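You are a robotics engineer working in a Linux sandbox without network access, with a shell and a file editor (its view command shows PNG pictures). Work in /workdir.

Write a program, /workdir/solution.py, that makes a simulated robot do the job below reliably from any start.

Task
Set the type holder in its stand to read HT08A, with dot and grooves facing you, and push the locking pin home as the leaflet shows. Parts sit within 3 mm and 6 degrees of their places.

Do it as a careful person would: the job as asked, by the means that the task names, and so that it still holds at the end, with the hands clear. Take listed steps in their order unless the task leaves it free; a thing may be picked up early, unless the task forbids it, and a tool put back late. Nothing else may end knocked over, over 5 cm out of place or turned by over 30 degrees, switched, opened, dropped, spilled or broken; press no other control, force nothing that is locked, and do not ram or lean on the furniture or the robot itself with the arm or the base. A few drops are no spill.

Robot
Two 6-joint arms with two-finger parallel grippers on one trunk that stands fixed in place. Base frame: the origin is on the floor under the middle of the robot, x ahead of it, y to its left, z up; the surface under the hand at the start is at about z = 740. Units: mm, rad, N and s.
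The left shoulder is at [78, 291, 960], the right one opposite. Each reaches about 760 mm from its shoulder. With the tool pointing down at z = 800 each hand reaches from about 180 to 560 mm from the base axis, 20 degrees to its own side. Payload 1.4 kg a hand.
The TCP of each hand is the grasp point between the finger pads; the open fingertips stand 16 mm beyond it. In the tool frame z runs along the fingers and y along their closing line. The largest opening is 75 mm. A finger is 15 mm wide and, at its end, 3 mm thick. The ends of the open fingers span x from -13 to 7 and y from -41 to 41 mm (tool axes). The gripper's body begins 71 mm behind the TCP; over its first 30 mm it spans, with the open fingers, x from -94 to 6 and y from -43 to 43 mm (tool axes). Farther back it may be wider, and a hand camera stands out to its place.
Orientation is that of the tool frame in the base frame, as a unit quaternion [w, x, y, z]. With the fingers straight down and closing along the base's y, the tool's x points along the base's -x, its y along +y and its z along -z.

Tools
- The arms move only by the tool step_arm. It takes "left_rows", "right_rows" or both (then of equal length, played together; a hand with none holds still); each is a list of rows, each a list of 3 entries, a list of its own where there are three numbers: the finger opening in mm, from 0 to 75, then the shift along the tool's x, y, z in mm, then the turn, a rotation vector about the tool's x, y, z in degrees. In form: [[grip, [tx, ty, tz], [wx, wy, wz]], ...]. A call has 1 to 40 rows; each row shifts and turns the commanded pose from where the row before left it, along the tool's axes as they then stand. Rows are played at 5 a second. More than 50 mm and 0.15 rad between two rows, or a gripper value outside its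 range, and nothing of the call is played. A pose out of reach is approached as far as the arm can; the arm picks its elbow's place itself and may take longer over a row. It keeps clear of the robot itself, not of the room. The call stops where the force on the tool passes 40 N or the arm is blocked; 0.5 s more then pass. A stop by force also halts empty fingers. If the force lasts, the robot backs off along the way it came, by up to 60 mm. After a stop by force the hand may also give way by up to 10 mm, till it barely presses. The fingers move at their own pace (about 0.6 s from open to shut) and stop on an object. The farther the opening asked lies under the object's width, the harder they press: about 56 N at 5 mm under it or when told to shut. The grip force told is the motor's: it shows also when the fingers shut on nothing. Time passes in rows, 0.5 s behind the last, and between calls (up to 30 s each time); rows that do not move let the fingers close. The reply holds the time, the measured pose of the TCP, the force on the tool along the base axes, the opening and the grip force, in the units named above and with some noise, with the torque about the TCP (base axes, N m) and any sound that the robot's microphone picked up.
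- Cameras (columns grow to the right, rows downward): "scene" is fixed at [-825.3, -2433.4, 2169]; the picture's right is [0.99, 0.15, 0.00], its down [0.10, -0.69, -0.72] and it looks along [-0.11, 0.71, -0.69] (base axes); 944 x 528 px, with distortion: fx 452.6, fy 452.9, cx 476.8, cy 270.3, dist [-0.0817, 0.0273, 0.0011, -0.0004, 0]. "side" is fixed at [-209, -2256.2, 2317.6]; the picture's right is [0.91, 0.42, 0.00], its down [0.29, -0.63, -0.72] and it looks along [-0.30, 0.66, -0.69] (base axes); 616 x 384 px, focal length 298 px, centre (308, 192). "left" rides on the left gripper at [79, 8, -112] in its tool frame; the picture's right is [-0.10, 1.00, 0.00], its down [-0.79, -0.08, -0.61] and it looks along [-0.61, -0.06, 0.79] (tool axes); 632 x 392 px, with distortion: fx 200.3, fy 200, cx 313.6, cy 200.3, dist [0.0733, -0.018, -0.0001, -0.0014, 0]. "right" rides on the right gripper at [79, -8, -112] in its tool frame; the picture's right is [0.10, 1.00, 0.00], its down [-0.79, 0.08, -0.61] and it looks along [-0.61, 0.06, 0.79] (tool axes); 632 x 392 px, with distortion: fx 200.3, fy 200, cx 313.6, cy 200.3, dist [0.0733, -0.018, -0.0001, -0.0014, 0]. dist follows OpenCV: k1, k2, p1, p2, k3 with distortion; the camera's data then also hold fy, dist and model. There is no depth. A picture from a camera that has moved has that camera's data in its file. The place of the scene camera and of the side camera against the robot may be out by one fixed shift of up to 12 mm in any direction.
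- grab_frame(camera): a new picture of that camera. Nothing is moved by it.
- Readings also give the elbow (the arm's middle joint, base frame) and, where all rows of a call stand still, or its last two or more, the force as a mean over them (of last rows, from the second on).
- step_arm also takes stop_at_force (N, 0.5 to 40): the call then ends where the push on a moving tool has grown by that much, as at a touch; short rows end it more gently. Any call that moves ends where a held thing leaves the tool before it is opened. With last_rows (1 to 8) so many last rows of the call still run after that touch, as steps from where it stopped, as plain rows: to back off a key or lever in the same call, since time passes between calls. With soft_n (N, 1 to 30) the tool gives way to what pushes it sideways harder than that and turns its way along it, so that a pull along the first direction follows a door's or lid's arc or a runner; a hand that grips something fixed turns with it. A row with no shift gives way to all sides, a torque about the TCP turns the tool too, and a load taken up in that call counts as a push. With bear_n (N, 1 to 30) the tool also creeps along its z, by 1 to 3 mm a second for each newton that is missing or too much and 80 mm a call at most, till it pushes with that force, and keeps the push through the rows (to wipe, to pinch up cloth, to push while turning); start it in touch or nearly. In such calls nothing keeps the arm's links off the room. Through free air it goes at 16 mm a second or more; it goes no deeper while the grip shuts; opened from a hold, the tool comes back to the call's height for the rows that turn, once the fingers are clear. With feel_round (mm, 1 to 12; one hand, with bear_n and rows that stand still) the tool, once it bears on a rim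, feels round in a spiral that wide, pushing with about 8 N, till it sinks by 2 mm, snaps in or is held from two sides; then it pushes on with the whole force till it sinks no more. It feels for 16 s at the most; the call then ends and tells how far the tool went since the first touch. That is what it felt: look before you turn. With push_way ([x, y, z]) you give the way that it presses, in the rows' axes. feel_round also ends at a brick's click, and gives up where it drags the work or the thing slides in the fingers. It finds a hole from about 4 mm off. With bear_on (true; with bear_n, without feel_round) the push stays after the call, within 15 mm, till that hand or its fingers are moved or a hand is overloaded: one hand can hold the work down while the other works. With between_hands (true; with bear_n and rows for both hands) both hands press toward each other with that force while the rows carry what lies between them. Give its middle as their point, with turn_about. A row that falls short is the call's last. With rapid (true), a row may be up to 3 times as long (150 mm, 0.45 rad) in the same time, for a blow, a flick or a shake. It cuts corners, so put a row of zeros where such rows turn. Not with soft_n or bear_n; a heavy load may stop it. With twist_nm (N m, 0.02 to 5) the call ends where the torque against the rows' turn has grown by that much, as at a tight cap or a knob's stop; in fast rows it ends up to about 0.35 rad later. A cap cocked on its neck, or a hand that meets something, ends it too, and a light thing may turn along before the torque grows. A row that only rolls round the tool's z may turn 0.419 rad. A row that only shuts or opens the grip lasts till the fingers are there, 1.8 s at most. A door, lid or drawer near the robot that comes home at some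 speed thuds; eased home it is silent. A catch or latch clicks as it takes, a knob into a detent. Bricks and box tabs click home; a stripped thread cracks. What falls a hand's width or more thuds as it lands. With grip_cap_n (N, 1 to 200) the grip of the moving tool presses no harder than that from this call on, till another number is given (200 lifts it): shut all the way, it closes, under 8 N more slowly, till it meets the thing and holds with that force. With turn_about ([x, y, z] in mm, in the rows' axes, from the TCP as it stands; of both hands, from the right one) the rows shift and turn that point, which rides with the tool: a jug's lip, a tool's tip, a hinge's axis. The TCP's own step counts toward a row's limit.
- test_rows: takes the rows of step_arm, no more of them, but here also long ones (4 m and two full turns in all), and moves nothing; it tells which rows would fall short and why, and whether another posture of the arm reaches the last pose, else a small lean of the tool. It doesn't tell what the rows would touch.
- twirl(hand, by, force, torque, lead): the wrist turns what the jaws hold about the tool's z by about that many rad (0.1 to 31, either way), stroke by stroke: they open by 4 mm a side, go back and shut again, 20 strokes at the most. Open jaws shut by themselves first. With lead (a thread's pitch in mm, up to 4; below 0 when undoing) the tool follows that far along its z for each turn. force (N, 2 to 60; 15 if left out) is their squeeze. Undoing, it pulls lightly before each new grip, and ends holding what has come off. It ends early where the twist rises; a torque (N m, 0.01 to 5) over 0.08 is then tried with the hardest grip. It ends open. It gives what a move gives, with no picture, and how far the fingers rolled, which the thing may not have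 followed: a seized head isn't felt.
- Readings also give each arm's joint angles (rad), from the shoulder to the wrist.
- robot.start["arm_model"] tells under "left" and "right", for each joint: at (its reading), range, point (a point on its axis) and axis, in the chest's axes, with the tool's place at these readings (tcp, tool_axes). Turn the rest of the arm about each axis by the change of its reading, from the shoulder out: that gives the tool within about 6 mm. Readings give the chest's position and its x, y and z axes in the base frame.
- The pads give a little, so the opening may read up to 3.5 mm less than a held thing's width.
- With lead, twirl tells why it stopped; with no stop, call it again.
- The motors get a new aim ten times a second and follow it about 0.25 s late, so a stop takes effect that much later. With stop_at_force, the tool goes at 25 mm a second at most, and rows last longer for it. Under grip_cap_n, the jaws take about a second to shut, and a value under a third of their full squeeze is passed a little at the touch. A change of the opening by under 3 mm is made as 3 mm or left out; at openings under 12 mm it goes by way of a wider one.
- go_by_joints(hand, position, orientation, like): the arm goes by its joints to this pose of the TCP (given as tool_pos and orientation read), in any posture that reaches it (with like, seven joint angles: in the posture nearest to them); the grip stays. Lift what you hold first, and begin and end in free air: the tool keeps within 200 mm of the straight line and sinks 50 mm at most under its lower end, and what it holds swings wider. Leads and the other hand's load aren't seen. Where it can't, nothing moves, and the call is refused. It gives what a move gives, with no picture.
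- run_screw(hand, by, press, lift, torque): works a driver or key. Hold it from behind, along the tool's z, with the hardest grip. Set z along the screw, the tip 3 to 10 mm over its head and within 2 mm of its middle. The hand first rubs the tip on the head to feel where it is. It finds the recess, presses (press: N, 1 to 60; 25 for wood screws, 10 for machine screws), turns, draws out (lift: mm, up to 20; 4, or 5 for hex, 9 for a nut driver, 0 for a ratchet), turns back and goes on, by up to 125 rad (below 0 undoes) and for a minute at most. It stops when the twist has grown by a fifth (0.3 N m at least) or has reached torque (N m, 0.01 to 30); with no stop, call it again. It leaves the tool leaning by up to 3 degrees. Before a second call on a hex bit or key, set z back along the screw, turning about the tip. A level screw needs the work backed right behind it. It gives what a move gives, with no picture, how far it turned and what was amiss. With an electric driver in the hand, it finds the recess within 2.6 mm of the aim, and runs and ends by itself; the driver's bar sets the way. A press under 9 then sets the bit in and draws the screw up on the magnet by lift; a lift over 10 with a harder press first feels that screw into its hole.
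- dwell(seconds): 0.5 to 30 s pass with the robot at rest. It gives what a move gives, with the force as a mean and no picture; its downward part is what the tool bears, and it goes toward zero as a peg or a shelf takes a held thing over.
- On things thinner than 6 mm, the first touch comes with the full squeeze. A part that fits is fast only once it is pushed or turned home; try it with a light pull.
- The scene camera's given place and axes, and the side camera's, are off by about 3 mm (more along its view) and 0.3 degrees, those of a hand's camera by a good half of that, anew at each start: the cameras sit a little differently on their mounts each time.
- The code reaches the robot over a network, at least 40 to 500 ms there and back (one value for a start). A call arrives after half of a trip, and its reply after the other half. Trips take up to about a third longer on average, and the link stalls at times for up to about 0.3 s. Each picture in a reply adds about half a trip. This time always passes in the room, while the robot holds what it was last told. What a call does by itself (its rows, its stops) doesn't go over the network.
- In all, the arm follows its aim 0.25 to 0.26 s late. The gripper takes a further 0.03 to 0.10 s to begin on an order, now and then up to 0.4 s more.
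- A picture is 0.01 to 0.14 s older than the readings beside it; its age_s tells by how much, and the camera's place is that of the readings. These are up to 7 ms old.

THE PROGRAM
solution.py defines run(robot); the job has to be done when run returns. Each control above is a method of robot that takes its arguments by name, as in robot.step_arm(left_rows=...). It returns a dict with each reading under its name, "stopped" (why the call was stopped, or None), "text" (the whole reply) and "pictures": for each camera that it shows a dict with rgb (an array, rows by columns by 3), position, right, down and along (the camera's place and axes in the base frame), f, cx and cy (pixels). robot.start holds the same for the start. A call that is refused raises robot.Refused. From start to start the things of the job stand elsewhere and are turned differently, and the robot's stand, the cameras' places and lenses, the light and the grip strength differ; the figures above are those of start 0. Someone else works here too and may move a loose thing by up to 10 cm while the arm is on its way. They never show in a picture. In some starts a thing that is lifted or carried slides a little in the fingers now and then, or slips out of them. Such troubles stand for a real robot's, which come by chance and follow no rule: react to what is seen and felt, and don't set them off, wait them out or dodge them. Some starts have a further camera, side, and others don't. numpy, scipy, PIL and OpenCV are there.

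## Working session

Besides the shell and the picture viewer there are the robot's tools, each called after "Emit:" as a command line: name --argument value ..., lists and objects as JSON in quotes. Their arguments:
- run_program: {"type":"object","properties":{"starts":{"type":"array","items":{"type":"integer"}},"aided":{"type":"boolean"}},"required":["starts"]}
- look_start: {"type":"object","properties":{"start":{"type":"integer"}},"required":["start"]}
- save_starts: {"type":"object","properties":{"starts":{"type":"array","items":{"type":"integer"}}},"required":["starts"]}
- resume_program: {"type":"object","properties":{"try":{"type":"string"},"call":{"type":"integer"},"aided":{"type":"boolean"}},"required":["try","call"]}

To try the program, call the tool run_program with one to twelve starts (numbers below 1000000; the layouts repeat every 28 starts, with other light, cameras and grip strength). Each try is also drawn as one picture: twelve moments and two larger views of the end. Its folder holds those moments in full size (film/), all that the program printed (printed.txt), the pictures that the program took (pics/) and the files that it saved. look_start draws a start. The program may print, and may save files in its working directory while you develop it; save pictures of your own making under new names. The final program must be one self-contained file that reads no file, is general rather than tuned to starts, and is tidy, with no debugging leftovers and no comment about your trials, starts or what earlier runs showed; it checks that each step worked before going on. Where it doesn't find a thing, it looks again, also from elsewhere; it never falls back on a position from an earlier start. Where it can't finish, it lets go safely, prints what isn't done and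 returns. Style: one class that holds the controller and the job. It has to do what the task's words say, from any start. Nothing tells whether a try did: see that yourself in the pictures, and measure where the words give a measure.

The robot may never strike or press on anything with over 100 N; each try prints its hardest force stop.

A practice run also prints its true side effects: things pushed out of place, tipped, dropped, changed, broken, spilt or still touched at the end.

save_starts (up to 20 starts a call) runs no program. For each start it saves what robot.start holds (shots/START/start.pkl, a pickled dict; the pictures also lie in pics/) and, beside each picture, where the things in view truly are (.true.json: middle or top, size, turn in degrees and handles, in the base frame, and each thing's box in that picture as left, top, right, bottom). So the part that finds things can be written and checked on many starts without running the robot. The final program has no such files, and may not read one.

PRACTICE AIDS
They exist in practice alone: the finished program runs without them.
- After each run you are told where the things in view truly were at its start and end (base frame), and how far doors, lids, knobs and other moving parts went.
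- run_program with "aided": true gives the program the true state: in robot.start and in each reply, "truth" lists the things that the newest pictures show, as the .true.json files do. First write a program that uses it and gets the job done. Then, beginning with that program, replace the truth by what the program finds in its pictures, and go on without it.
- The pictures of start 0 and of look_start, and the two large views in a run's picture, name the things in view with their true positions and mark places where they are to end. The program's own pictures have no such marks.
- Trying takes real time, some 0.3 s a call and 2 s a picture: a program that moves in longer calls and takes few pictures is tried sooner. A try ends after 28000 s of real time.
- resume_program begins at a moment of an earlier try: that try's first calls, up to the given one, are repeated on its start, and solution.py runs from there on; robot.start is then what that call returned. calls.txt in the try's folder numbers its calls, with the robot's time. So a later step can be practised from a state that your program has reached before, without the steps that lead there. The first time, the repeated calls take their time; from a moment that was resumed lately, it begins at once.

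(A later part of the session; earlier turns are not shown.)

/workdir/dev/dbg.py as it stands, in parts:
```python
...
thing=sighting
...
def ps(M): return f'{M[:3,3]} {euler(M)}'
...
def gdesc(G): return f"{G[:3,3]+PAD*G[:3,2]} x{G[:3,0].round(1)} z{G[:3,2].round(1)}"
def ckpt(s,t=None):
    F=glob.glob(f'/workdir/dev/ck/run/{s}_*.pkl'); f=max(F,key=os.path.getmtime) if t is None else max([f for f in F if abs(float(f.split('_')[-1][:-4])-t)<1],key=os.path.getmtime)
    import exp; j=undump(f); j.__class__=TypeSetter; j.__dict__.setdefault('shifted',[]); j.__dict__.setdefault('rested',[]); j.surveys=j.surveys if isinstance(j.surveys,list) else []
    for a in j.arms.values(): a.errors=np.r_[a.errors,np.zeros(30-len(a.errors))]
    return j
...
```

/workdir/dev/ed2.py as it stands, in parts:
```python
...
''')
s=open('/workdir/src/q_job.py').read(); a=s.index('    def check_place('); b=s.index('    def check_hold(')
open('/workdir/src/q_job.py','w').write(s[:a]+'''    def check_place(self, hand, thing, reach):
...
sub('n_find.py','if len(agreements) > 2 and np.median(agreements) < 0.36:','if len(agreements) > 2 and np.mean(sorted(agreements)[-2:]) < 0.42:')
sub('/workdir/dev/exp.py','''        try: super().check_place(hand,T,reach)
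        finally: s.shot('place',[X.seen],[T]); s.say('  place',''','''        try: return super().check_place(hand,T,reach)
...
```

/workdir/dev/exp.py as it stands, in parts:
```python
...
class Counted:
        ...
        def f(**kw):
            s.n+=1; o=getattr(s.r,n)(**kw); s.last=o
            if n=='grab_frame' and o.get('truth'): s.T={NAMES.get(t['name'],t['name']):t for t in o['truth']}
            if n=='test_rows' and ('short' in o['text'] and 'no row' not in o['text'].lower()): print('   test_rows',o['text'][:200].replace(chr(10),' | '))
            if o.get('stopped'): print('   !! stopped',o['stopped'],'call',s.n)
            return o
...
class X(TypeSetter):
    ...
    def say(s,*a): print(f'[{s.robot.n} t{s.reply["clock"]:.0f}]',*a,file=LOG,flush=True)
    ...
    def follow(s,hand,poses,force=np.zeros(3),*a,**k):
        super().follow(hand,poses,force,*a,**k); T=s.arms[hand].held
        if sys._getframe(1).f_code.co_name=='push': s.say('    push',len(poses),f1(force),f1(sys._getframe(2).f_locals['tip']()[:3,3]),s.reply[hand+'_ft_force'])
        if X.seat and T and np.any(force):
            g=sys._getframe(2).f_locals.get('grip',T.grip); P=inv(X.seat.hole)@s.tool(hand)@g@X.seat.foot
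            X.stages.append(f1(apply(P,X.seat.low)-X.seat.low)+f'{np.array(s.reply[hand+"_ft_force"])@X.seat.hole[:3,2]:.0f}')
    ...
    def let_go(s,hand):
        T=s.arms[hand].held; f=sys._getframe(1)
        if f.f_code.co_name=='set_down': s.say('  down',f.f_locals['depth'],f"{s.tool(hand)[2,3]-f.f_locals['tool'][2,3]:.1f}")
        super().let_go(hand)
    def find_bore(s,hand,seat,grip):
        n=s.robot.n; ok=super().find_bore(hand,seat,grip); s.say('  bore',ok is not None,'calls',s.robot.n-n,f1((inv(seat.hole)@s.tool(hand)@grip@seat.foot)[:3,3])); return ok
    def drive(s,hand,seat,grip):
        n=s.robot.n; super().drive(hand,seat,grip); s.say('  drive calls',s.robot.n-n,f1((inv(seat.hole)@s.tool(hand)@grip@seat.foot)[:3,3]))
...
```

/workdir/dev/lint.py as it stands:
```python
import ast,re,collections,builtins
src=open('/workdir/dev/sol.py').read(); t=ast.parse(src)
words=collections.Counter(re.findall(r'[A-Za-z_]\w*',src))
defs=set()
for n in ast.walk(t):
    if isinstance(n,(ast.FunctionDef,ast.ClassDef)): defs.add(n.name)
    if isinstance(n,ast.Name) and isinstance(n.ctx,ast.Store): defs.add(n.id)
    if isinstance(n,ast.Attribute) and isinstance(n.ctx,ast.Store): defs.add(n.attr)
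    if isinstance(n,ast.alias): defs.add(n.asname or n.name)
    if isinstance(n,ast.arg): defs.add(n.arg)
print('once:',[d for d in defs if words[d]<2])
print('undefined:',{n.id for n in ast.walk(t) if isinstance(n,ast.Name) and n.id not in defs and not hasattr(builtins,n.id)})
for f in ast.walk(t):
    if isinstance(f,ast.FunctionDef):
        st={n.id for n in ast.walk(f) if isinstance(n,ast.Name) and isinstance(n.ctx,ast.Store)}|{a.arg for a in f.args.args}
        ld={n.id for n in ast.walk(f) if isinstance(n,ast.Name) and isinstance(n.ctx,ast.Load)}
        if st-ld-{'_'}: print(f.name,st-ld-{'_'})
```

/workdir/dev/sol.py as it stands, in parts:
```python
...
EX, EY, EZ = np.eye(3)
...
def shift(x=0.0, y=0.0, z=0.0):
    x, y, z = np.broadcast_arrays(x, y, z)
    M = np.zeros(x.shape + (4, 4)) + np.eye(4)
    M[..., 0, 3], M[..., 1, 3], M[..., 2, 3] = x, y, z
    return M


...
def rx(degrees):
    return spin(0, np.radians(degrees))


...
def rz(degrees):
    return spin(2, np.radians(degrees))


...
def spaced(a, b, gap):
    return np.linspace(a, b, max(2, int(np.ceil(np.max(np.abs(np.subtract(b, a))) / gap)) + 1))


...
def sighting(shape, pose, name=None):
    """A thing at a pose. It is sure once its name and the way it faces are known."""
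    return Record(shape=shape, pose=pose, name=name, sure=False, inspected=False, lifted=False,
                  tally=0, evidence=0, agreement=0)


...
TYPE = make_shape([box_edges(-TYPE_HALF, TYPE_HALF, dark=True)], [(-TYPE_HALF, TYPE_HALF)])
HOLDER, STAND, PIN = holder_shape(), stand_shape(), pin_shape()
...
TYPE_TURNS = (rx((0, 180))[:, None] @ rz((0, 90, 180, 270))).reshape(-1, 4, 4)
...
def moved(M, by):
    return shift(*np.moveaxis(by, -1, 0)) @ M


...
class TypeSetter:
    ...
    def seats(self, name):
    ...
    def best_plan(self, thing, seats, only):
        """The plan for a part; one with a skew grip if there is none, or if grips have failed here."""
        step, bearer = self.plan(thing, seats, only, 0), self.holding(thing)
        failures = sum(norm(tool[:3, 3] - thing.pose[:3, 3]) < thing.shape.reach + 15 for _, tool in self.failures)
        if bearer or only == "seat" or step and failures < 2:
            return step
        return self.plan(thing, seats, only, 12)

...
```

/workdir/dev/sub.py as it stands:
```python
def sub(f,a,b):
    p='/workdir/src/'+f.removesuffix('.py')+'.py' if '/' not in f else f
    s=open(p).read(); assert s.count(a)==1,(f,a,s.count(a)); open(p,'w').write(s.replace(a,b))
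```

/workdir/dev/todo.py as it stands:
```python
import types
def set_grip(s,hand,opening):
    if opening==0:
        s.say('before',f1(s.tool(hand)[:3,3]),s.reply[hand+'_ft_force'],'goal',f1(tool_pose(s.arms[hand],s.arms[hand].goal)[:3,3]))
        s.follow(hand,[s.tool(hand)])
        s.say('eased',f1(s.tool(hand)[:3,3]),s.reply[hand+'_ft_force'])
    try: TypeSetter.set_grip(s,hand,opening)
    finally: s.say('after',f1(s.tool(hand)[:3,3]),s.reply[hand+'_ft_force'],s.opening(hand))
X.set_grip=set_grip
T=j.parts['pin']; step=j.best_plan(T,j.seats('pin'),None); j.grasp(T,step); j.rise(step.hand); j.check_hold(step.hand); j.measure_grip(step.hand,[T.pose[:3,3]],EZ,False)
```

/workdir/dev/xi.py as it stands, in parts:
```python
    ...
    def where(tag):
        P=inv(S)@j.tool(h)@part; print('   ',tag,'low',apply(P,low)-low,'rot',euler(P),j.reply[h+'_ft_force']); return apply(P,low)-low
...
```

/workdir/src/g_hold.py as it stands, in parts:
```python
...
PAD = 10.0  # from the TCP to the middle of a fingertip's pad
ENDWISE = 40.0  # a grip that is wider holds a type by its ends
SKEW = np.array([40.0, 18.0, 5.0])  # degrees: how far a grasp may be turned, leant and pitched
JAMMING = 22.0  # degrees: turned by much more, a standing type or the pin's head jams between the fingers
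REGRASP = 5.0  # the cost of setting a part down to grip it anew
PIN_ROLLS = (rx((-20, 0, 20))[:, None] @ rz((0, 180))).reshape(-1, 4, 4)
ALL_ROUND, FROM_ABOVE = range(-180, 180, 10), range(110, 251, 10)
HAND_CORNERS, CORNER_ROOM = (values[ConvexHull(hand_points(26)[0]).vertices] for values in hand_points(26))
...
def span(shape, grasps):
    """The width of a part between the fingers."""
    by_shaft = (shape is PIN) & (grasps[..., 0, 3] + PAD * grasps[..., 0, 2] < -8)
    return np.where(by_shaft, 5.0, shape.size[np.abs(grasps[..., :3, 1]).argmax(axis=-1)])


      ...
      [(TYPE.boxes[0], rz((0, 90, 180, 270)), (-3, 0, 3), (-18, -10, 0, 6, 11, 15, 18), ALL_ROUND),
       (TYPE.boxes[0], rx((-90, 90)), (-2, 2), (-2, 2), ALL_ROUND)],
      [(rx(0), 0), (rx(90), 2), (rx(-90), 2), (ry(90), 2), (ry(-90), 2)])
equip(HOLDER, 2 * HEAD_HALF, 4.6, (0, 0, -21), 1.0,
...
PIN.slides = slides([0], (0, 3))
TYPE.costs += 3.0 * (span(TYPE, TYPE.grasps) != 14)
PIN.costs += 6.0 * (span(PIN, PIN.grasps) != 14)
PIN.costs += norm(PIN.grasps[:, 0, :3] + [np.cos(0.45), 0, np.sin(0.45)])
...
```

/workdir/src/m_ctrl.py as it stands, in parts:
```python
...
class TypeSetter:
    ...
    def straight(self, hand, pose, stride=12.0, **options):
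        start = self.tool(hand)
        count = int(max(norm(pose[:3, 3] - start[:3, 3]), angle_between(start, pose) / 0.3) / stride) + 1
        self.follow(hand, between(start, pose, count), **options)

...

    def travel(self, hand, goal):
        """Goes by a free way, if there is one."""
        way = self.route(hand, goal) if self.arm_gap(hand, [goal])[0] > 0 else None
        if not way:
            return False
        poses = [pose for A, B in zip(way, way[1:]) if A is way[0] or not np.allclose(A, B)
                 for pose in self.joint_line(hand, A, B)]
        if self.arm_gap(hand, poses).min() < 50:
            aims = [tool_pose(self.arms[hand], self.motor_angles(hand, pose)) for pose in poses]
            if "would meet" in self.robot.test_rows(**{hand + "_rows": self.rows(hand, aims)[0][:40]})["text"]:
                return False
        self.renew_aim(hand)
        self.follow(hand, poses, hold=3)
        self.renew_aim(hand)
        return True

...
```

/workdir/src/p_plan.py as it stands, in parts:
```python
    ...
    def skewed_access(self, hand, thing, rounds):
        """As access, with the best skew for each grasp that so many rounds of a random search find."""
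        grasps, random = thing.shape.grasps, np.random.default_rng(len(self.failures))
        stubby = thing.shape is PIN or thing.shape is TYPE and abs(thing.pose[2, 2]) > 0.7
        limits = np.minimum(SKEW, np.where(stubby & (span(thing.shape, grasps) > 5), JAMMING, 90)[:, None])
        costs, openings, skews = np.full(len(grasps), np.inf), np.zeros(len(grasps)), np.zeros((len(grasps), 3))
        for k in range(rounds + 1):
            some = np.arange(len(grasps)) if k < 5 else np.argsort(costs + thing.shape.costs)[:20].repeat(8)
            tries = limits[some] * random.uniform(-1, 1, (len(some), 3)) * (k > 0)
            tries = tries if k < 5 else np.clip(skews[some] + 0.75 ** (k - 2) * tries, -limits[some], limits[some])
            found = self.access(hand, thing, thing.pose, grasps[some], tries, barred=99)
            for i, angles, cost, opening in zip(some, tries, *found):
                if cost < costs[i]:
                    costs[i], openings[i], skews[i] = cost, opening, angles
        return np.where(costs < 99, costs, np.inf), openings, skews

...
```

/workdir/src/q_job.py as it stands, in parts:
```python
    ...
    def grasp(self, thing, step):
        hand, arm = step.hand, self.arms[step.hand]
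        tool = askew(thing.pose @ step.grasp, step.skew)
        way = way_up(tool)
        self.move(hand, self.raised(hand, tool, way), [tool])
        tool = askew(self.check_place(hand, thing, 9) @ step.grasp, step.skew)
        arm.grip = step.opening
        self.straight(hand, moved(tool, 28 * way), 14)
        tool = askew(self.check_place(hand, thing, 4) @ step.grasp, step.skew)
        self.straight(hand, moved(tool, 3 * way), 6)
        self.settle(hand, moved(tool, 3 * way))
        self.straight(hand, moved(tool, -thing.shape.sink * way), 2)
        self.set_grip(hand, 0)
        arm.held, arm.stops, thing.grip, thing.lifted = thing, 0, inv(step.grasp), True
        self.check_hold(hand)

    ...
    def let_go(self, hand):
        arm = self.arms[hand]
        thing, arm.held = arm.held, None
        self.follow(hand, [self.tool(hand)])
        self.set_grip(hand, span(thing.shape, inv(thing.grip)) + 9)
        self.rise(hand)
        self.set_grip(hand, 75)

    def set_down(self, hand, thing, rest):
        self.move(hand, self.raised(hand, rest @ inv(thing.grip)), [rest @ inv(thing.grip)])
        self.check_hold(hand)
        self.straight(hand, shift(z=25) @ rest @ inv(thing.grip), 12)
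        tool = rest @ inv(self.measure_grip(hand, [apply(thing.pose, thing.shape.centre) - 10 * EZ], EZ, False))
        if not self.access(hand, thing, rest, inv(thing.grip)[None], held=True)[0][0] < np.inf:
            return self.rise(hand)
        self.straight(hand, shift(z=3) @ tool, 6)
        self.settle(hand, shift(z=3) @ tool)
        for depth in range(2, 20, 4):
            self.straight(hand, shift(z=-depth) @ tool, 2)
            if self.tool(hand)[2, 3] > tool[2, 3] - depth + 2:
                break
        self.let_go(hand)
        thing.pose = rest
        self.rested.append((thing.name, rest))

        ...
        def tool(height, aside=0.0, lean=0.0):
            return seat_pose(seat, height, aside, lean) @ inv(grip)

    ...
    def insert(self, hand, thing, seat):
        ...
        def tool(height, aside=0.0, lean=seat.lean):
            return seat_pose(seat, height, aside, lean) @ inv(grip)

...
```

Emit:
resume_program --try "091_start48" --call 370

```text
start 48: the program ran to its end; ended at 840 s after 13 calls; force stops 0; side effects: type pin is still touched; picture: runs/092_start48/film.png
truly, at the start (base frame, mm): type holder middle [402.0, 147.0, 761.0], turned -91.0 degrees; figure eight type middle [400.0, 49.0, 761.0], turned -100.0 degrees; letter a type middle [523.0, 4.0, 761.0], turned -174.0 degrees; letter h type middle [547.0, 182.0, 761.0], turned 1.0 degrees; figure zero type middle [504.0, 67.0, 769.0], turned 16.0 degrees; letter t type middle [474.0, -74.0, 761.0], turned 179.0 degrees; locking pin middle [367.0, -59.0, 745.0], turned -87.0 degrees; letter x type middle [316.0, 127.0, 767.0], turned -90.0 degrees; letter m type middle [337.0, 174.0, 763.0], turned -91.0 degrees; letter v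 type middle [316.0, 219.0, 767.0], turned -90.0 degrees; type block middle [339.0, 150.0, 748.0], turned -90.0 degrees; pin rest middle [321.0, -53.0, 752.0], turned -115.0 degrees; medium collet middle [315.0, -215.0, 760.0], turned -90.0 degrees; chuck body middle [405.0, -218.0, 779.0], turned -90.0 degrees; holder block middle [500.0, 250.0, 759.0], turned -90.0 degrees; small collet middle [315.0, -280.0, 760.0], turned -90.0 degrees
truly, at the end (base frame, mm): type holder middle [470.0, 100.0, 784.0], turned -90.0 degrees; figure eight type middle [470.0, 83.0, 818.0], turned -90.0 degrees; letter a type middle [470.0, 66.0, 818.0], turned -90.0 degrees; letter h type middle [470.0, 133.0, 818.0], turned -91.0 degrees; figure zero type middle [470.0, 100.0, 818.0], turned -90.0 degrees; letter t type middle [470.0, 117.0, 818.0], turned -90.0 degrees; locking pin middle [371.0, -57.0, 829.0], turned -86.0 degrees; letter x type middle [316.0, 127.0, 767.0], turned -90.0 degrees; pin rest middle [321.0, -53.0, 752.0], turned -115.0 degrees; chuck body middle [405.0, -218.0, 779.0], turned -90.0 degrees; medium collet middle [315.0, -215.0, 760.0], turned -90.0 degrees; type block middle [339.0, 150.0, 748.0], turned -90.0 degrees; letter m type middle [337.0, 174.0, 763.0], turned -91.0 degrees; chuck body middle [475.0, -218.0, 779.0], turned -90.0 degrees; chuck block middle [475.0, -218.0, 755.0], turned -90.0 degrees; letter v type middle [316.0, 219.0, 767.0], turned -90.0 degrees
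```

```bash
cd /workdir; ./L 48
```

```text
runs/092_start48
resume 813.7 /workdir/dev/ck/run/48_813.4.pkl
[370 t814] plan pin right c10.4 o30 [12.   -1.37  3.76] x[ 0.9  0.1 -0.3] z[-0.3  0.3 -0.9] low [0.0 0.0 0.0]
[372 t820]   place [-0.9 -0.2 0.4 0.1 -0.1 0.1] a0.54 n129 [-0.5 0.2 -0.2 0.0 0.0 -0.1]
[374 t823]   place [-0.5 -0.3 0.4 0.0 0.0 0.1] a0.57 n128 [0.7 0.7 -0.2 -0.0 -0.0 0.0]
[376 t828] before [369.9 -97.8 759.7] [-12.1, -5.7, 29.7] goal [371.8 -96.5 756.3]
[377 t830] eased [370.4 -97.6 761.8] [-1.4, -0.3, 4.7]
[378 t831] after [371.9 -96.7 762.7] [-0.4, -0.8, 1.2] 12.2
[383 t840]   grip w12.2 a0.54 anch 0.00 0.00 slip [2.2 -0.7 0.5 0.2 1.4 0.5] corr [1.0 1.9 -0.4 -0.1 -0.1 -0.0]
[383 t840] end 14
```

```bash
cd /workdir; python3 - <<'EOF'
import sys; sys.path.insert(0,'dev')
from sub import sub
sub('src/q_job.py','''        self.straight(hand, moved(tool, -thing.shape.sink * way), 2)
        self.set_grip(hand, 0)
''','''        if self.touch_down(hand, tool, way, spaced(0, thing.shape.sink, 1.8)[1:], 1.6):
            self.relax(hand)
        self.set_grip(hand, 0)
''')
sub('src/q_job.py','''        for depth in range(2, 20, 4):
            self.straight(hand, shift(z=-depth) @ tool, 2)
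            if self.tool(hand)[2, 3] > tool[2, 3] - depth + 2:
                break
''','''        self.touch_down(hand, tool, EZ, range(2, 20, 4), 2)
''')
sub('src/q_job.py','''        self.follow(hand, [self.tool(hand)])
''','''        self.relax(hand)
''')
sub('src/m_ctrl.py','''    def travel(self, hand, goal):
''','''    def touch_down(self, hand, tool, way, depths, short):
        """Goes to one depth after another under a pose until the hand stays so far short; gives whether it did."""
        for depth in depths:
            self.straight(hand, moved(tool, -depth * way), 2)
            if (self.tool(hand)[:3, 3] - tool[:3, 3]) @ way > short - depth:
                return True
        return False

    def relax(self, hand):
        """Stops pushing on what the hand touches."""
        self.follow(hand, [self.tool(hand)])

    def travel(self, hand, goal):
''')
sub('dev/exp.py','''        if f.f_code.co_name=='set_down': s.say('  down',f.f_locals['depth'],f"{s.tool(hand)[2,3]-f.f_locals['tool'][2,3]:.1f}")
        super().let_go(hand)
''','''        super().let_go(hand)
    def touch_down(s,hand,tool,way,depths,short):
        r=super().touch_down(hand,tool,way,depths,short); s.say('  down',r,f'{(s.tool(hand)[:3,3]-tool[:3,3])@way:.1f}',s.reply[hand+'_ft_force']); return r
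''')
EOF
echo "j.work()" > dev/todo.py; python3 dev/build.py; python3 dev/lint.py; awk 'length>120{print FILENAME": "FNR}' src/*.py
```

```text
once: ['UNSEEN', 'run']
undefined: {'mishap', 'trouble'}
```

Emit:
run_program --starts '[47,50,51,52]'

```text
start 47: the program ran to its end; ended at 1943 s after 513 calls; force stops 0; side effects: none; picture: runs/093_start47/film.png
truly, at the start (base frame, mm): type holder middle [559.0, 94.0, 773.0], turned 90.0 degrees; figure eight type middle [441.0, 209.0, 761.0], turned 161.0 degrees; letter a type middle [312.0, -107.0, 761.0], turned -40.0 degrees; letter h type middle [502.0, 84.0, 769.0], turned 38.0 degrees; figure zero type middle [468.0, -12.0, 761.0], turned 141.0 degrees; letter t type middle [408.0, 160.0, 761.0], turned 10.0 degrees; locking pin middle [420.0, -84.0, 745.0], turned 81.0 degrees; letter x type middle [317.0, 127.0, 767.0], turned -90.0 degrees; medium collet middle [315.0, -215.0, 760.0], turned -90.0 degrees; chuck body middle [405.0, -218.0, 779.0], turned -90.0 degrees; letter m type middle [363.0, 173.0, 767.0], turned -90.0 degrees; letter v type middle [317.0, 219.0, 767.0], turned -90.0 degrees; type block middle [340.0, 150.0, 748.0], turned -90.0 degrees; small collet middle [315.0, -280.0, 760.0], turned -90.0 degrees; chuck body middle [475.0, -218.0, 779.0], turned -90.0 degrees; pin rest middle [380.0, -15.0, 752.0], turned -88.0 degrees
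truly, at the end (base frame, mm): type holder middle [470.0, 101.0, 784.0], turned -90.0 degrees; figure eight type middle [441.0, 209.0, 761.0], turned 161.0 degrees; letter a type middle [312.0, -107.0, 761.0], turned -40.0 degrees; letter h type middle [502.0, 84.0, 769.0], turned 38.0 degrees; figure zero type middle [277.0, -22.0, 761.0], turned -89.0 degrees; letter t type middle [408.0, 160.0, 761.0], turned 10.0 degrees; locking pin middle [420.0, -84.0, 745.0], turned 81.0 degrees; large collet middle [315.0, -345.0, 760.0], turned -90.0 degrees; knurled nut middle [320.0, -425.0, 752.0], turned -90.0 degrees; small collet middle [315.0, -280.0, 760.0], turned -90.0 degrees; medium collet middle [315.0, -215.0, 760.0], turned -90.0 degrees; chuck body middle [405.0, -218.0, 779.0], turned -90.0 degrees; letter m type middle [363.0, 173.0, 767.0], turned -90.0 degrees; letter x type middle [317.0, 127.0, 767.0], turned -90.0 degrees; type block middle [340.0, 150.0, 748.0], turned -90.0 degrees; chuck body middle [475.0, -218.0, 779.0], turned -90.0 degrees

start 50: the program ran to its end; ended at 759 s after 405 calls; force stops 0; side effects: none; picture: runs/093_start50/film.png
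truly, at the start (base frame, mm): type holder middle [620.0, -70.0, 773.0], turned 158.0 degrees; figure eight type middle [351.0, 26.0, 761.0], turned -129.0 degrees; letter a type middle [534.0, 255.0, 761.0], turned 73.0 degrees; letter h type middle [522.0, 191.0, 761.0], turned 168.0 degrees; figure zero type middle [370.0, 235.0, 761.0], turned 74.0 degrees; letter t type middle [337.0, -76.0, 761.0], turned -41.0 degrees; locking pin middle [426.0, -77.0, 745.0], turned -96.0 degrees; letter v type middle [417.0, 169.0, 767.0], turned -90.0 degrees; large collet middle [415.0, -395.0, 760.0], turned -90.0 degrees; knurled nut middle [420.0, -475.0, 752.0], turned -90.0 degrees; small collet middle [415.0, -330.0, 760.0], turned -90.0 degrees; letter m type middle [463.0, 123.0, 767.0], turned -90.0 degrees; letter x type middle [417.0, 77.0, 767.0], turned -90.0 degrees; type block middle [440.0, 100.0, 748.0], turned -90.0 degrees; medium collet middle [415.0, -265.0, 760.0], turned -90.0 degrees; chuck body middle [505.0, -268.0, 779.0], turned -90.0 degrees
truly, at the end (base frame, mm): type holder middle [570.0, 51.0, 784.0], turned -90.0 degrees; figure eight type middle [569.0, 34.0, 818.0], turned -91.0 degrees; letter a type middle [569.0, 17.0, 818.0], turned -91.0 degrees; letter h type middle [570.0, 85.0, 818.0], turned -90.0 degrees; figure zero type middle [570.0, 50.0, 818.0], turned -91.0 degrees; letter t type middle [570.0, 68.0, 818.0], turned -89.0 degrees; locking pin middle [562.0, 39.0, 805.0], turned -91.0 degrees; large collet middle [415.0, -395.0, 760.0], turned -90.0 degrees; small collet middle [415.0, -330.0, 760.0], turned -90.0 degrees; medium collet middle [415.0, -265.0, 760.0], turned -90.0 degrees; knurled nut middle [420.0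, -475.0, 752.0], turned -90.0 degrees; chuck body middle [505.0, -268.0, 779.0], turned -90.0 degrees; letter v type middle [417.0, 169.0, 767.0], turned -90.0 degrees; chuck body middle [575.0, -268.0, 779.0], turned -90.0 degrees; letter m type middle [463.0, 123.0, 767.0], turned -90.0 degrees; chuck block middle [575.0, -268.0, 755.0], turned -90.0 degrees

start 51: the program ran to its end; ended at 926 s after 490 calls; force stops 0; side effects: none; picture: runs/093_start51/film.png
truly, at the start (base frame, mm): type holder middle [598.0, 356.0, 773.0], turned 170.0 degrees; figure eight type middle [463.0, 122.0, 761.0], turned 172.0 degrees; letter a type middle [312.0, 71.0, 761.0], turned 23.0 degrees; letter h type middle [615.0, 90.0, 761.0], turned -10.0 degrees; figure zero type middle [298.0, 179.0, 761.0], turned 77.0 degrees; letter t type middle [414.0, 263.0, 761.0], turned -168.0 degrees; locking pin middle [543.0, -118.0, 745.0], turned 38.0 degrees; letter v type middle [367.0, 219.0, 767.0], turned -90.0 degrees; letter m type middle [413.0, 173.0, 767.0], turned -90.0 degrees; letter x type middle [367.0, 127.0, 767.0], turned -90.0 degrees; large collet middle [365.0, -345.0, 760.0], turned -90.0 degrees; knurled nut middle [370.0, -425.0, 752.0], turned -90.0 degrees; type block middle [390.0, 150.0, 748.0], turned -90.0 degrees; small collet middle [365.0, -280.0, 760.0], turned -90.0 degrees; medium collet middle [365.0, -215.0, 760.0], turned -90.0 degrees; holder block middle [550.0, 250.0, 759.0], turned -90.0 degrees
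truly, at the end (base frame, mm): type holder middle [520.0, 101.0, 784.0], turned -90.0 degrees; figure eight type middle [520.0, 84.0, 818.0], turned -91.0 degrees; letter a type middle [520.0, 67.0, 818.0], turned -90.0 degrees; letter h type middle [520.0, 134.0, 818.0], turned -90.0 degrees; figure zero type middle [520.0, 100.0, 818.0], turned -90.0 degrees; letter t type middle [520.0, 118.0, 818.0], turned -90.0 degrees; locking pin middle [513.0, 90.0, 805.0], turned -90.0 degrees; large collet middle [365.0, -345.0, 760.0], turned -90.0 degrees; knurled nut middle [370.0, -425.0, 752.0], turned -90.0 degrees; small collet middle [365.0, -280.0, 760.0], turned -90.0 degrees; letter v type middle [367.0, 219.0, 767.0], turned -90.0 degrees; medium collet middle [365.0, -215.0, 760.0], turned -90.0 degrees; letter m type middle [413.0, 173.0, 767.0], turned -90.0 degrees; chuck body middle [455.0, -218.0, 779.0], turned -90.0 degrees; letter x type middle [367.0, 127.0, 767.0], turned -90.0 degrees; type block middle [390.0, 150.0, 748.0], turned -90.0 degrees

start 52: the program ran to its end; ended at 970 s after 475 calls; force stops 0; side effects: none; picture: runs/093_start52/film.png
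truly, at the start (base frame, mm): type holder middle [514.0, -94.0, 773.0], turned 146.0 degrees; figure eight type middle [268.0, -2.0, 761.0], turned -42.0 degrees; letter a type middle [551.0, 8.0, 761.0], turned 168.0 degrees; letter h type middle [346.0, 215.0, 761.0], turned -5.0 degrees; figure zero type middle [264.0, 41.0, 761.0], turned -124.0 degrees; letter t type middle [420.0, 153.0, 761.0], turned -73.0 degrees; locking pin middle [307.0, -90.0, 745.0], turned -177.0 degrees; letter v type middle [317.0, 169.0, 767.0], turned -90.0 degrees; letter x type middle [317.0, 77.0, 767.0], turned -90.0 degrees; letter m type middle [363.0, 123.0, 767.0], turned -90.0 degrees; type block middle [340.0, 100.0, 748.0], turned -90.0 degrees; medium collet middle [315.0, -265.0, 760.0], turned -90.0 degrees; chuck body middle [405.0, -268.0, 779.0], turned -90.0 degrees; pin rest middle [383.0, -92.0, 752.0], turned -102.0 degrees; holder block middle [500.0, 200.0, 759.0], turned -90.0 degrees; small collet middle [315.0, -330.0, 760.0], turned -90.0 degrees
truly, at the end (base frame, mm): type holder middle [470.0, 50.0, 784.0], turned -90.0 degrees; figure eight type middle [470.0, 34.0, 818.0], turned -90.0 degrees; letter a type middle [469.0, 16.0, 818.0], turned -90.0 degrees; letter h type middle [470.0, 84.0, 818.0], turned -90.0 degrees; figure zero type middle [470.0, 51.0, 818.0], turned -90.0 degrees; letter t type middle [470.0, 68.0, 818.0], turned -91.0 degrees; locking pin middle [463.0, 39.0, 805.0], turned -90.0 degrees; large collet middle [315.0, -395.0, 760.0], turned -90.0 degrees; small collet middle [315.0, -330.0, 760.0], turned -90.0 degrees; medium collet middle [315.0, -265.0, 760.0], turned -90.0 degrees; chuck body middle [405.0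, -268.0, 779.0], turned -90.0 degrees; knurled nut middle [320.0, -475.0, 752.0], turned -90.0 degrees; letter v type middle [317.0, 169.0, 767.0], turned -90.0 degrees; chuck body middle [475.0, -268.0, 779.0], turned -90.0 degrees; chuck block middle [475.0, -268.0, 755.0], turned -90.0 degrees; letter m type middle [363.0, 123.0, 767.0], turned -90.0 degrees
```

```bash
cd /workdir; ./L 47 'stock|!!|plan|find|inspect|end' | cut -c1-150 | awk '{k=$0; sub(/^\[[^]]*\]/,"",k); k=substr(k,1,14); if(c[k]++<3) print}' | head -40; ./E 47 50 51 52; grep -h 'down' runs/093_*/log.txt | awk '{printf "%s %s %s; ", $4,$5,$8}'; echo; ./L 19 'plan H|plan holder' | cut -c1-150
```

```text
runs/093_start47
[62 t119] stock holder:0.71 pin:0.78 M:0.80 T:0.77 V:0.82 A:0.82 8:0.79 0:0.80 X:0.83 H:0.55? unread 1 stand [475.25  94.76 739.81] [  0.13  -0.04 -90
[62 t119] plan NONE H [506.84  79.19 769.19] [ 0.17  0.04 37.52]
[62 t119] plan NONE H [506.84  79.19 769.19] [ 0.17  0.04 37.52]
[62 t119] plan holder left c16.8 o43 [-15.    0.  -18.5] x[-0.9  0.   0.3] z[-0.3  0.  -0.9] rest [380. 340. 807.] [  0.   0. -45.]
[92 t205] plan NONE H [506.84  79.19 769.19] [ 0.17  0.04 37.52]
[92 t205] plan holder left c4.6 o43 [  0.    0.  -13.5] x[-1.  0.  0.] z[-0.  0. -1.] low [-0.0 -9.0 -0.0]
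[136 t312]   inspect H True a0.55 e154 [506.84  79.19 769.19] [ 0.17  0.04 37.52]
[136 t312] plan 0 right c13.6 o30 [0. 0. 0.] x[ 1.  -0.  -0.2] z[-0.2  0.  -1. ] rest [280.  -20.  761.5] [  0.   0. -90.]
[163 t383] !! no way to grip the type H
[176 t425]   find H [506.96  79.37 769.17] [-0.17  0.09 35.78] unread 2
[176 t425] !! no way to grip the type H
[188 t476]   find H [506.96  79.42 769.14] [-0.16  0.17 35.96] unread 2
[188 t476] !! no way to grip the type H
[200 t529]   find H [506.93  79.39 769.27] [-0.21  0.12 35.88] unread 2
[212 t581]   find H [507.    79.42 769.12] [-0.2   0.12 35.97] unread 2
[248 t738]   find H [507.03  79.32 769.12] [-0.12  0.12 35.77] unread 3
[380 t1333]   find H [507.01  79.39 768.99] [-0.19  0.15 36.02] unread 3
[513 t1943] end 1365
47: 1 Not in place: type H, type T, type 0, type 8, type A, pin;30 no way to grip the type H; 0 exc
50: 1 The holder reads HT08A and is locked.; 0 exc
51: 1 The holder reads HT08A and is locked.;1 the type A didn't go in;1 the type A is not in the grip; 0 exc
52: 1 The holder reads HT08A and is locked.;1 the type A is not where it was; 0 exc
False -2.6 0.2]; True -2.0 1.9]; False -0.9 1.7]; True 1.5 1.3]; True -6.4 13.3]; False -0.3 1.3]; False -0.1 1.3]; True 0.9 2.3]; False -0.2 1.4]; False 0.2 2.2]; False -1.1 0.9]; False -2.2 4.3]; True 0.7 4.3]; True 1.5 6.2]; False -1.4 1.1]; True -3.6 9.1]; False 0.5 1.6]; True -1.5 20.0]; False -1.6 1.2]; False -2.6 0.5]; True 0.9 1.1]; False -1.4 2.6]; False -0.9 1.8]; False -0.7 1.7]; False -0.3 5.9]; True 0.2 3.4]; False -0.3 1.5]; True -1.6 2.9]; True -3.3 3.4]; True 0.7 7.6]; False -2.1 0.8]; False -2.1 -0.3]; False 0.4 2.9]; False -2.3 2.1]; False -0.6 2.3]; False -1.1 1.6]; True 0.4 2.6]; False -0.3 6.0]; True 1.5 17.5]; False 0.4 7.8]; False -3.4 1.0]; True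 -16.0 8.7]; True -1.4 4.6]; 
runs/071_start19
[62 t119] plan H left c11.2 o58 SKEW(40, 0) [0. 0. 6.] x[ 0.   1.  -0.2] z[-0.  -0.2 -1. ] rest [380.  340.  761.5] [ 0.  0. 90.]
[77 t174] plan holder left c16.9 o43 [-15.    0.  -18.5] x[-0.9  0.   0.3] z[-0.3  0.  -0.9] rest [380. 340. 807.] [  0.   0. -90.]
[104 t227] plan holder left c4.8 o43 [  0.    0.  -13.5] x[-1.  0.  0.] z[-0.  0. -1.] low [-0.0 -9.0 -0.0]
[155 t330] plan H left c11.0 o58 SKEW(-40, 0) [ 0.  0. 18.] x[-1.   0.  -0.2] z[ 0.2  0.  -1. ] low [7.0 -7.0 0.0]
[181 t398] plan H left c12.9 o58 SKEW(-40, 0) [ 0.  0. 18.] x[-1.   0.  -0.2] z[ 0.2  0.  -1. ] low [7.0 -7.0 0.0]
[208 t468] plan H left c18.8 o58 SKEW(-40, 0) [ 0.  0. 18.] x[-1.   0.  -0.2] z[ 0.2  0.  -1. ] low [7.0 -7.0 0.0]
[233 t536] plan H left c13.3 o58 SKEW(-40, 0) [3. 0. 0.] x[-1.   0.  -0.2] z[ 0.2  0.  -1. ] low [7.0 -7.0 0.0]
[265 t634] plan H left c23.1 o30 [ -3.   0. -10.] x[ 0.2  0.  -1. ] z[1.  0.  0.2] rest [320. 360. 747.] [-0. 90.  0.]
[291 t682] plan H left c8.2 o30 [-3.  0. 11.] x[-0.5  0.  -0.9] z[ 0.9  0.  -0.5] low [7.0 7.0 0.0]
```

```bash
cd /workdir; python3 - <<'EOF'
import sys; sys.path.insert(0,'dev')
from sub import sub
sub('src/g_hold.py','''ENDWISE = 40.0  # a grip that is wider holds a type by its ends
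''','''ENDWISE = 40.0  # a grip that is wider holds a type by its ends
CORNERWISE = 19.0  # the width of a type that is held by two opposite edges
''')
sub('src/g_hold.py','''    return np.where(by_shaft, 5.0, shape.size[np.abs(grasps[..., :3, 1]).argmax(axis=-1)])
''','''    closing = np.abs(grasps[..., :3, 1])
    by_edges = (shape is TYPE) & (closing.max(axis=-1) < np.cos(np.radians(JAMMING)))
    return np.select([by_shaft, by_edges], [5.0, CORNERWISE], shape.size[closing.argmax(axis=-1)])
''')
sub('src/g_hold.py','''       (TYPE.boxes[0], rx((-90, 90)), (-2, 2), (-2, 2), ALL_ROUND)],
''','''       (TYPE.boxes[0], rx((-90, 90)), (-2, 2), (-2, 2), ALL_ROUND),
       (TYPE.boxes[0], CORNER_TURNS, (0, 3), (6, 13), (165, 180, 195))],
''')
sub('src/g_hold.py','''ALL_ROUND, FROM''','''CORNER_TURNS = (TYPE_TURNS[:, None] @ rz((33, 45, 57))).reshape(-1, 4, 4)
ALL_ROUND, FROM''')
sub('src/g_hold.py','''TYPE.costs += 3.0 * (span(TYPE, TYPE.grasps) != 14)
''','''TYPE.costs += 3.0 * (span(TYPE, TYPE.grasps) > ENDWISE) + 9.0 * (span(TYPE, TYPE.grasps) == CORNERWISE)
''')
sub('src/p_plan.py','''        limits = np.minimum(SKEW, np.where(stubby & (span(thing.shape, grasps) > 5), JAMMING, 90)[:, None])
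''','''        widths = span(thing.shape, grasps)[:, None]
        limits = np.minimum(SKEW, np.select([widths == CORNERWISE, stubby & (widths > 5)], [5, JAMMING], 90))
''')
EOF
python3 dev/build.py; cat > /tmp/t9.py <<'EOF'
import sys; sys.path.insert(0,'/workdir/dev')
from dbg import *
print(np.unique(span(TYPE,TYPE.grasps),return_counts=True), np.unique(span(PIN,PIN.grasps)),np.unique(span(HOLDER,HOLDER.grasps)))
for t in (119,312):
    j=ckpt(47,t) if t<200 else ckpt(47,383)
    T=j.parts.get('H') or sighting(TYPE,shift(506.9,79.3,769.2)@rz(36.5)); T.name='H'; T.sure=True
    t0=time.time(); p=j.best_plan(T,j.seats('H'),None); print(time.time()-t0, p and (p.hand,p.cost,p.opening,p.skew,gdesc(p.grasp),p.seat or ps(p.rest)))
EOF
python3 /tmp/t9.py
```

```text
(array([14., 19., 43.]), array([3024,  288,  288])) [ 5. 14. 18.] [27.]
6.293734788894653 ('left', np.float64(24.837021168549335), np.float64(35.0), array([0., 0., 0.]), '[ 2.52 -1.63 13.  ] x[-0.8  0.5 -0.3] z[ 0.2 -0.1 -1. ]', '[380.  340.  761.5] [0. 0. 0.]')
6.624691486358643 ('left', np.float64(27.22708385341072), np.float64(27.0), array([0., 0., 0.]), '[ 2.52 -1.63 13.  ] x[-0.8  0.5 -0.3] z[ 0.2 -0.1 -1. ]', '[380.  340.  761.5] [ 0.  0. 45.]')
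```

Emit:
resume_program --try "093_start47" --call 62

```text
start 47: the program ran to its end; ended at 948 s after 398 calls; force stops 0; side effects: none; picture: runs/094_start47/film.png
truly, at the start (base frame, mm): type holder middle [559.0, 94.0, 773.0], turned 90.0 degrees; figure eight type middle [441.0, 209.0, 761.0], turned 161.0 degrees; letter a type middle [312.0, -107.0, 761.0], turned -40.0 degrees; letter h type middle [502.0, 84.0, 769.0], turned 38.0 degrees; figure zero type middle [468.0, -12.0, 761.0], turned 141.0 degrees; letter t type middle [408.0, 160.0, 761.0], turned 10.0 degrees; locking pin middle [420.0, -84.0, 745.0], turned 81.0 degrees; letter x type middle [317.0, 127.0, 767.0], turned -90.0 degrees; medium collet middle [315.0, -215.0, 760.0], turned -90.0 degrees; chuck body middle [405.0, -218.0, 779.0], turned -90.0 degrees; letter m type middle [363.0, 173.0, 767.0], turned -90.0 degrees; letter v type middle [317.0, 219.0, 767.0], turned -90.0 degrees; type block middle [340.0, 150.0, 748.0], turned -90.0 degrees; small collet middle [315.0, -280.0, 760.0], turned -90.0 degrees; chuck body middle [475.0, -218.0, 779.0], turned -90.0 degrees; pin rest middle [380.0, -15.0, 752.0], turned -88.0 degrees
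truly, at the end (base frame, mm): type holder middle [470.0, 101.0, 784.0], turned -90.0 degrees; figure eight type middle [470.0, 84.0, 818.0], turned -91.0 degrees; letter a type middle [470.0, 67.0, 818.0], turned -90.0 degrees; letter h type middle [469.0, 135.0, 818.0], turned -90.0 degrees; figure zero type middle [470.0, 101.0, 818.0], turned -90.0 degrees; letter t type middle [469.0, 117.0, 818.0], turned -90.0 degrees; locking pin middle [462.0, 89.0, 805.0], turned -90.0 degrees; large collet middle [315.0, -345.0, 760.0], turned -90.0 degrees; knurled nut middle [320.0, -425.0, 752.0], turned -90.0 degrees; small collet middle [315.0, -280.0, 760.0], turned -90.0 degrees; letter v type middle [317.0, 219.0, 767.0], turned -90.0 degrees; medium collet middle [315.0, -215.0, 760.0], turned -90.0 degrees; chuck body middle [405.0, -218.0, 779.0], turned -90.0 degrees; letter m type middle [363.0, 173.0, 767.0], turned -90.0 degrees; letter x type middle [317.0, 127.0, 767.0], turned -90.0 degrees; chuck body middle [475.0, -218.0, 779.0], turned -90.0 degrees
```

```bash
cd /workdir; ./L 47 | head -24 | cut -c1-150; ./E 47; grep -B8 -A3 '!!' runs/093_start51/log.txt | cut -c1-170; grep -B5 -A3 'down True -16' runs/093_*/log.txt | cut -d- -f2- | cut -c1-170
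```

```text
runs/094_start47
[62 t119] == CK holder
[62 t119] plan H left c17.1 o35 [ 2.52 -1.63 13.  ] x[-0.8  0.5 -0.3] z[ 0.2 -0.1 -1. ] rest [380.  340.  761.5] [ 0.  0. 90.]
[64 t126]   place [-1.4 -0.7 -0.2 -0.0 0.2 -0.2] a0.51 n29 [-0.2 0.3 -0.0 -0.0 -0.0 -1.1]
[66 t128]   place [-1.2 -0.6 -0.1 0.1 0.1 -0.2] a0.53 n28 [0.1 -0.1 -0.0 -0.0 -0.0 -0.9]
[68 t132]   down False -0.9 [-2.2, -0.1, 1.9]
[75 t150]   grip w18.2 a0.65 anch 0.00 0.00 slip [-1.9 0.2 -2.0 0.2 -3.5 -0.4] corr [-0.7 1.4 0.5 0.0 0.0 0.0]
[78 t156]   down True -2.1 [-3.5, 0.0, 19.3]
[82 t162] == CK holder
[82 t162] plan holder left c17.4 o43 [-15.    0.  -18.5] x[-0.9  0.   0.3] z[-0.3  0.  -0.9] rest [280. -20. 807.] [   0.    0. -135.]
[84 t169]   place [-1.8 -2.2 -0.9 -0.1 0.2 -0.3] a0.70 n156 [0.4 -0.2 -0.5 -0.2 0.0 0.4]
[86 t171]   place [-1.6 -1.7 -0.6 0.0 0.2 -0.2] a0.68 n156 [-0.0 -0.0 -0.3 -0.0 0.0 -0.1]
[89 t176]   down False -1.4 [-0.5, -0.1, 0.8]
[96 t199]   ONE VIEW
[96 t199]   grip w26.9 a0.51 anch 0.00 slip [1.3 -0.1 -0.6 -0.1 -3.2 -0.1] corr [-2.7 -0.5 0.8 -0.1 -0.1 0.1]
[103 t211]   down True -3.0 [-1.3, -5.4, 4.8]
[107 t218] == CK holder
[107 t218] plan holder left c4.5 o43 [ 0.   0.  -9.5] x[-1.   0.  -0.2] z[ 0.2  0.  -1. ] low [-0.0 -9.0 -0.0]
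[109 t222]   place [0.7 1.0 -0.1 0.1 0.3 -0.1] a0.84 n177 [4.6 2.1 -0.8 0.0 -0.0 -0.7]
[111 t224]   place [-0.1 0.7 -0.5 -0.1 0.1 -0.1] a0.85 n177 [-0.3 0.1 -0.6 -0.0 -0.0 -0.0]
[116 t232]   down False -1.4 [-0.1, 0.0, 1.8]
[124 t246]   grip w26.9 a0.60 anch 0.61 0.59 slip [0.4 0.0 1.2 -0.3 0.5 0.4] corr [0.4 -2.2 -2.7 0.0 -0.7 -0.1]
[129 t254]   grip w26.9 a0.65 anch 0.67 0.57 slip [0.1 0.0 -1.3 0.1 -1.0 -0.2] corr [0.2 -3.2 -2.0 -0.1 -0.0 0.0]
[139 t276]   lead True [-2.2 1.5 -3.2]-3 [-0.1 -1.7 -5.0]-6 [0.6 -3.1 -7.6]-4 [-0.4 -1.5 -13.0]-4 [-0.3 -1.4 -38.8]7
47: 1 The holder reads HT08A and is locked.;1 resume 119.0 /workdir/dev/ck/run/47_118.8.pkl; 0 exc
[282 t534]   grip w13.1 a0.62 anch 0.60 0.53 slip [0.2 0.1 -0.3 0.1 0.2 0.0] corr [-1.5 0.8 -2.9 0.3 -0.4 0.4]
[293 t556]   lead True [-3.4 3.0 -0.4]8 [1.4 -0.1 -3.8]-1 [2.4 -1.2 -3.8]-1 [1.7 -1.3 -9.2]10 [1.6 -0.6 -17.3]8
[301 t570]   seat a0.71 [0.59, 0.57] [0.3 -0.1 0.4 0.8 1.8 0.4] 
[301 t570] == CK A
[301 t570] plan A left c5.4 o30 [ 3.  0. 15.] x[-0.9  0.  -0.3] z[ 0.3  0.  -0.9] low [7.0 -7.0 0.0]
[303 t578]   place [-0.5 -0.1 0.4 0.0 0.1 0.0] a0.75 n90 [1.0 -0.1 -0.1 -0.3 -0.5 -0.6]
[305 t579]   place [0.2 0.5 0.4 0.2 0.1 0.1] a0.71 n90 [0.5 0.1 -0.2 0.0 -0.4 0.4]
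[309 t585]   down False -0.7 [-0.1, 0.7, 1.7]
[310 t586] !! the type A is not in the grip
[313 t591] == CK A
[325 t613]   find A False unread 1
[325 t613] == CK A
--
[354 t678] == CK A
[354 t678] plan A left c5.6 o30 [ 3.  0. 15.] x[-0.9  0.  -0.3] z[ 0.3  0.  -0.9] low [7.0 -7.0 0.0]
[358 t695]   place [-0.5 0.3 -0.1 0.1 0.2 0.1] a0.74 n90 [1.6 -0.9 -0.2 -0.1 -0.6 -2.1]
[360 t697]   place [0.1 0.1 -0.1 0.2 0.3 0.1] a0.77 n90 [0.6 0.1 -0.2 -0.0 -0.4 -0.1]
[364 t703]   down False -0.3 [-0.1, -1.4, 1.5]
[372 t719]   grip w13.1 a0.66 anch 0.62 0.49 slip [-1.6 0.3 0.4 0.3 0.4 -0.4] corr [0.4 1.2 -1.4 0.2 -0.3 0.3]
[375 t721]   grip w13.1 a0.52 anch 0.58 0.49 slip [0.0 -0.0 0.1 0.1 0.4 0.0] corr [1.1 0.9 -0.6 0.3 -0.4 0.2]
[383 t737]   lead False [-4.4 5.0 0.6]1 [0.9 -2.6 -0.2]4 [5.4 -4.9 0.4]3
[384 t741] !! the type A didn't go in
[385 t743] == CK A
[385 t743] plan A left c5.6 oinf [ 1.12 -0.37 15.02] x[-0.9  0.  -0.4] z[ 0.4  0.  -0.9] low [7.0 -7.0 0.0]
[390 t750]   grip w13.1 a0.69 anch 0.60 0.49 slip [-0.2 0.1 0.2 0.0 0.2 -0.3] corr [1.1 0.7 -0.8 0.5 -0.3 0.5]
[396 t834]   place [-1.1 -0.1 -0.1 -0.0 -0.1 0.1] a0.69 n130 [0.1 0.3 -0.1 0.0 -0.1 -0.0]
[398 t836]   place [-0.5 -0.2 -0.2 -0.0 0.1 0.0] a0.64 n130 [-0.2 0.3 -0.1 0.0 -0.1 -0.4]
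[403 t844]   down False -3.4 [-1.1, -1.8, 1.0]
[408 t853]   ONE VIEW
[408 t853]   grip w12.5 a0.67 anch 0.00 slip [-6.8 0.2 8.8 -0.0 -6.5 0.4] corr [-0.1 -0.6 0.1 0.3 0.0 0.1]
16.0 [6.0, 1.6, 8.7]
[423 t877] == CK pin
[423 t877] plan pin right c9.1 o30 [12. -0.  2.] x[ 0.9 -0.  -0.5] z[-0.5  0.  -0.9] low [0.0 0.0 0.0]
[425 t882]   place [-0.9 0.5 0.1 -0.0 0.2 0.1] a0.65 n128 [-2.5 6.1 -0.3 0.0 0.0 -0.2]
```

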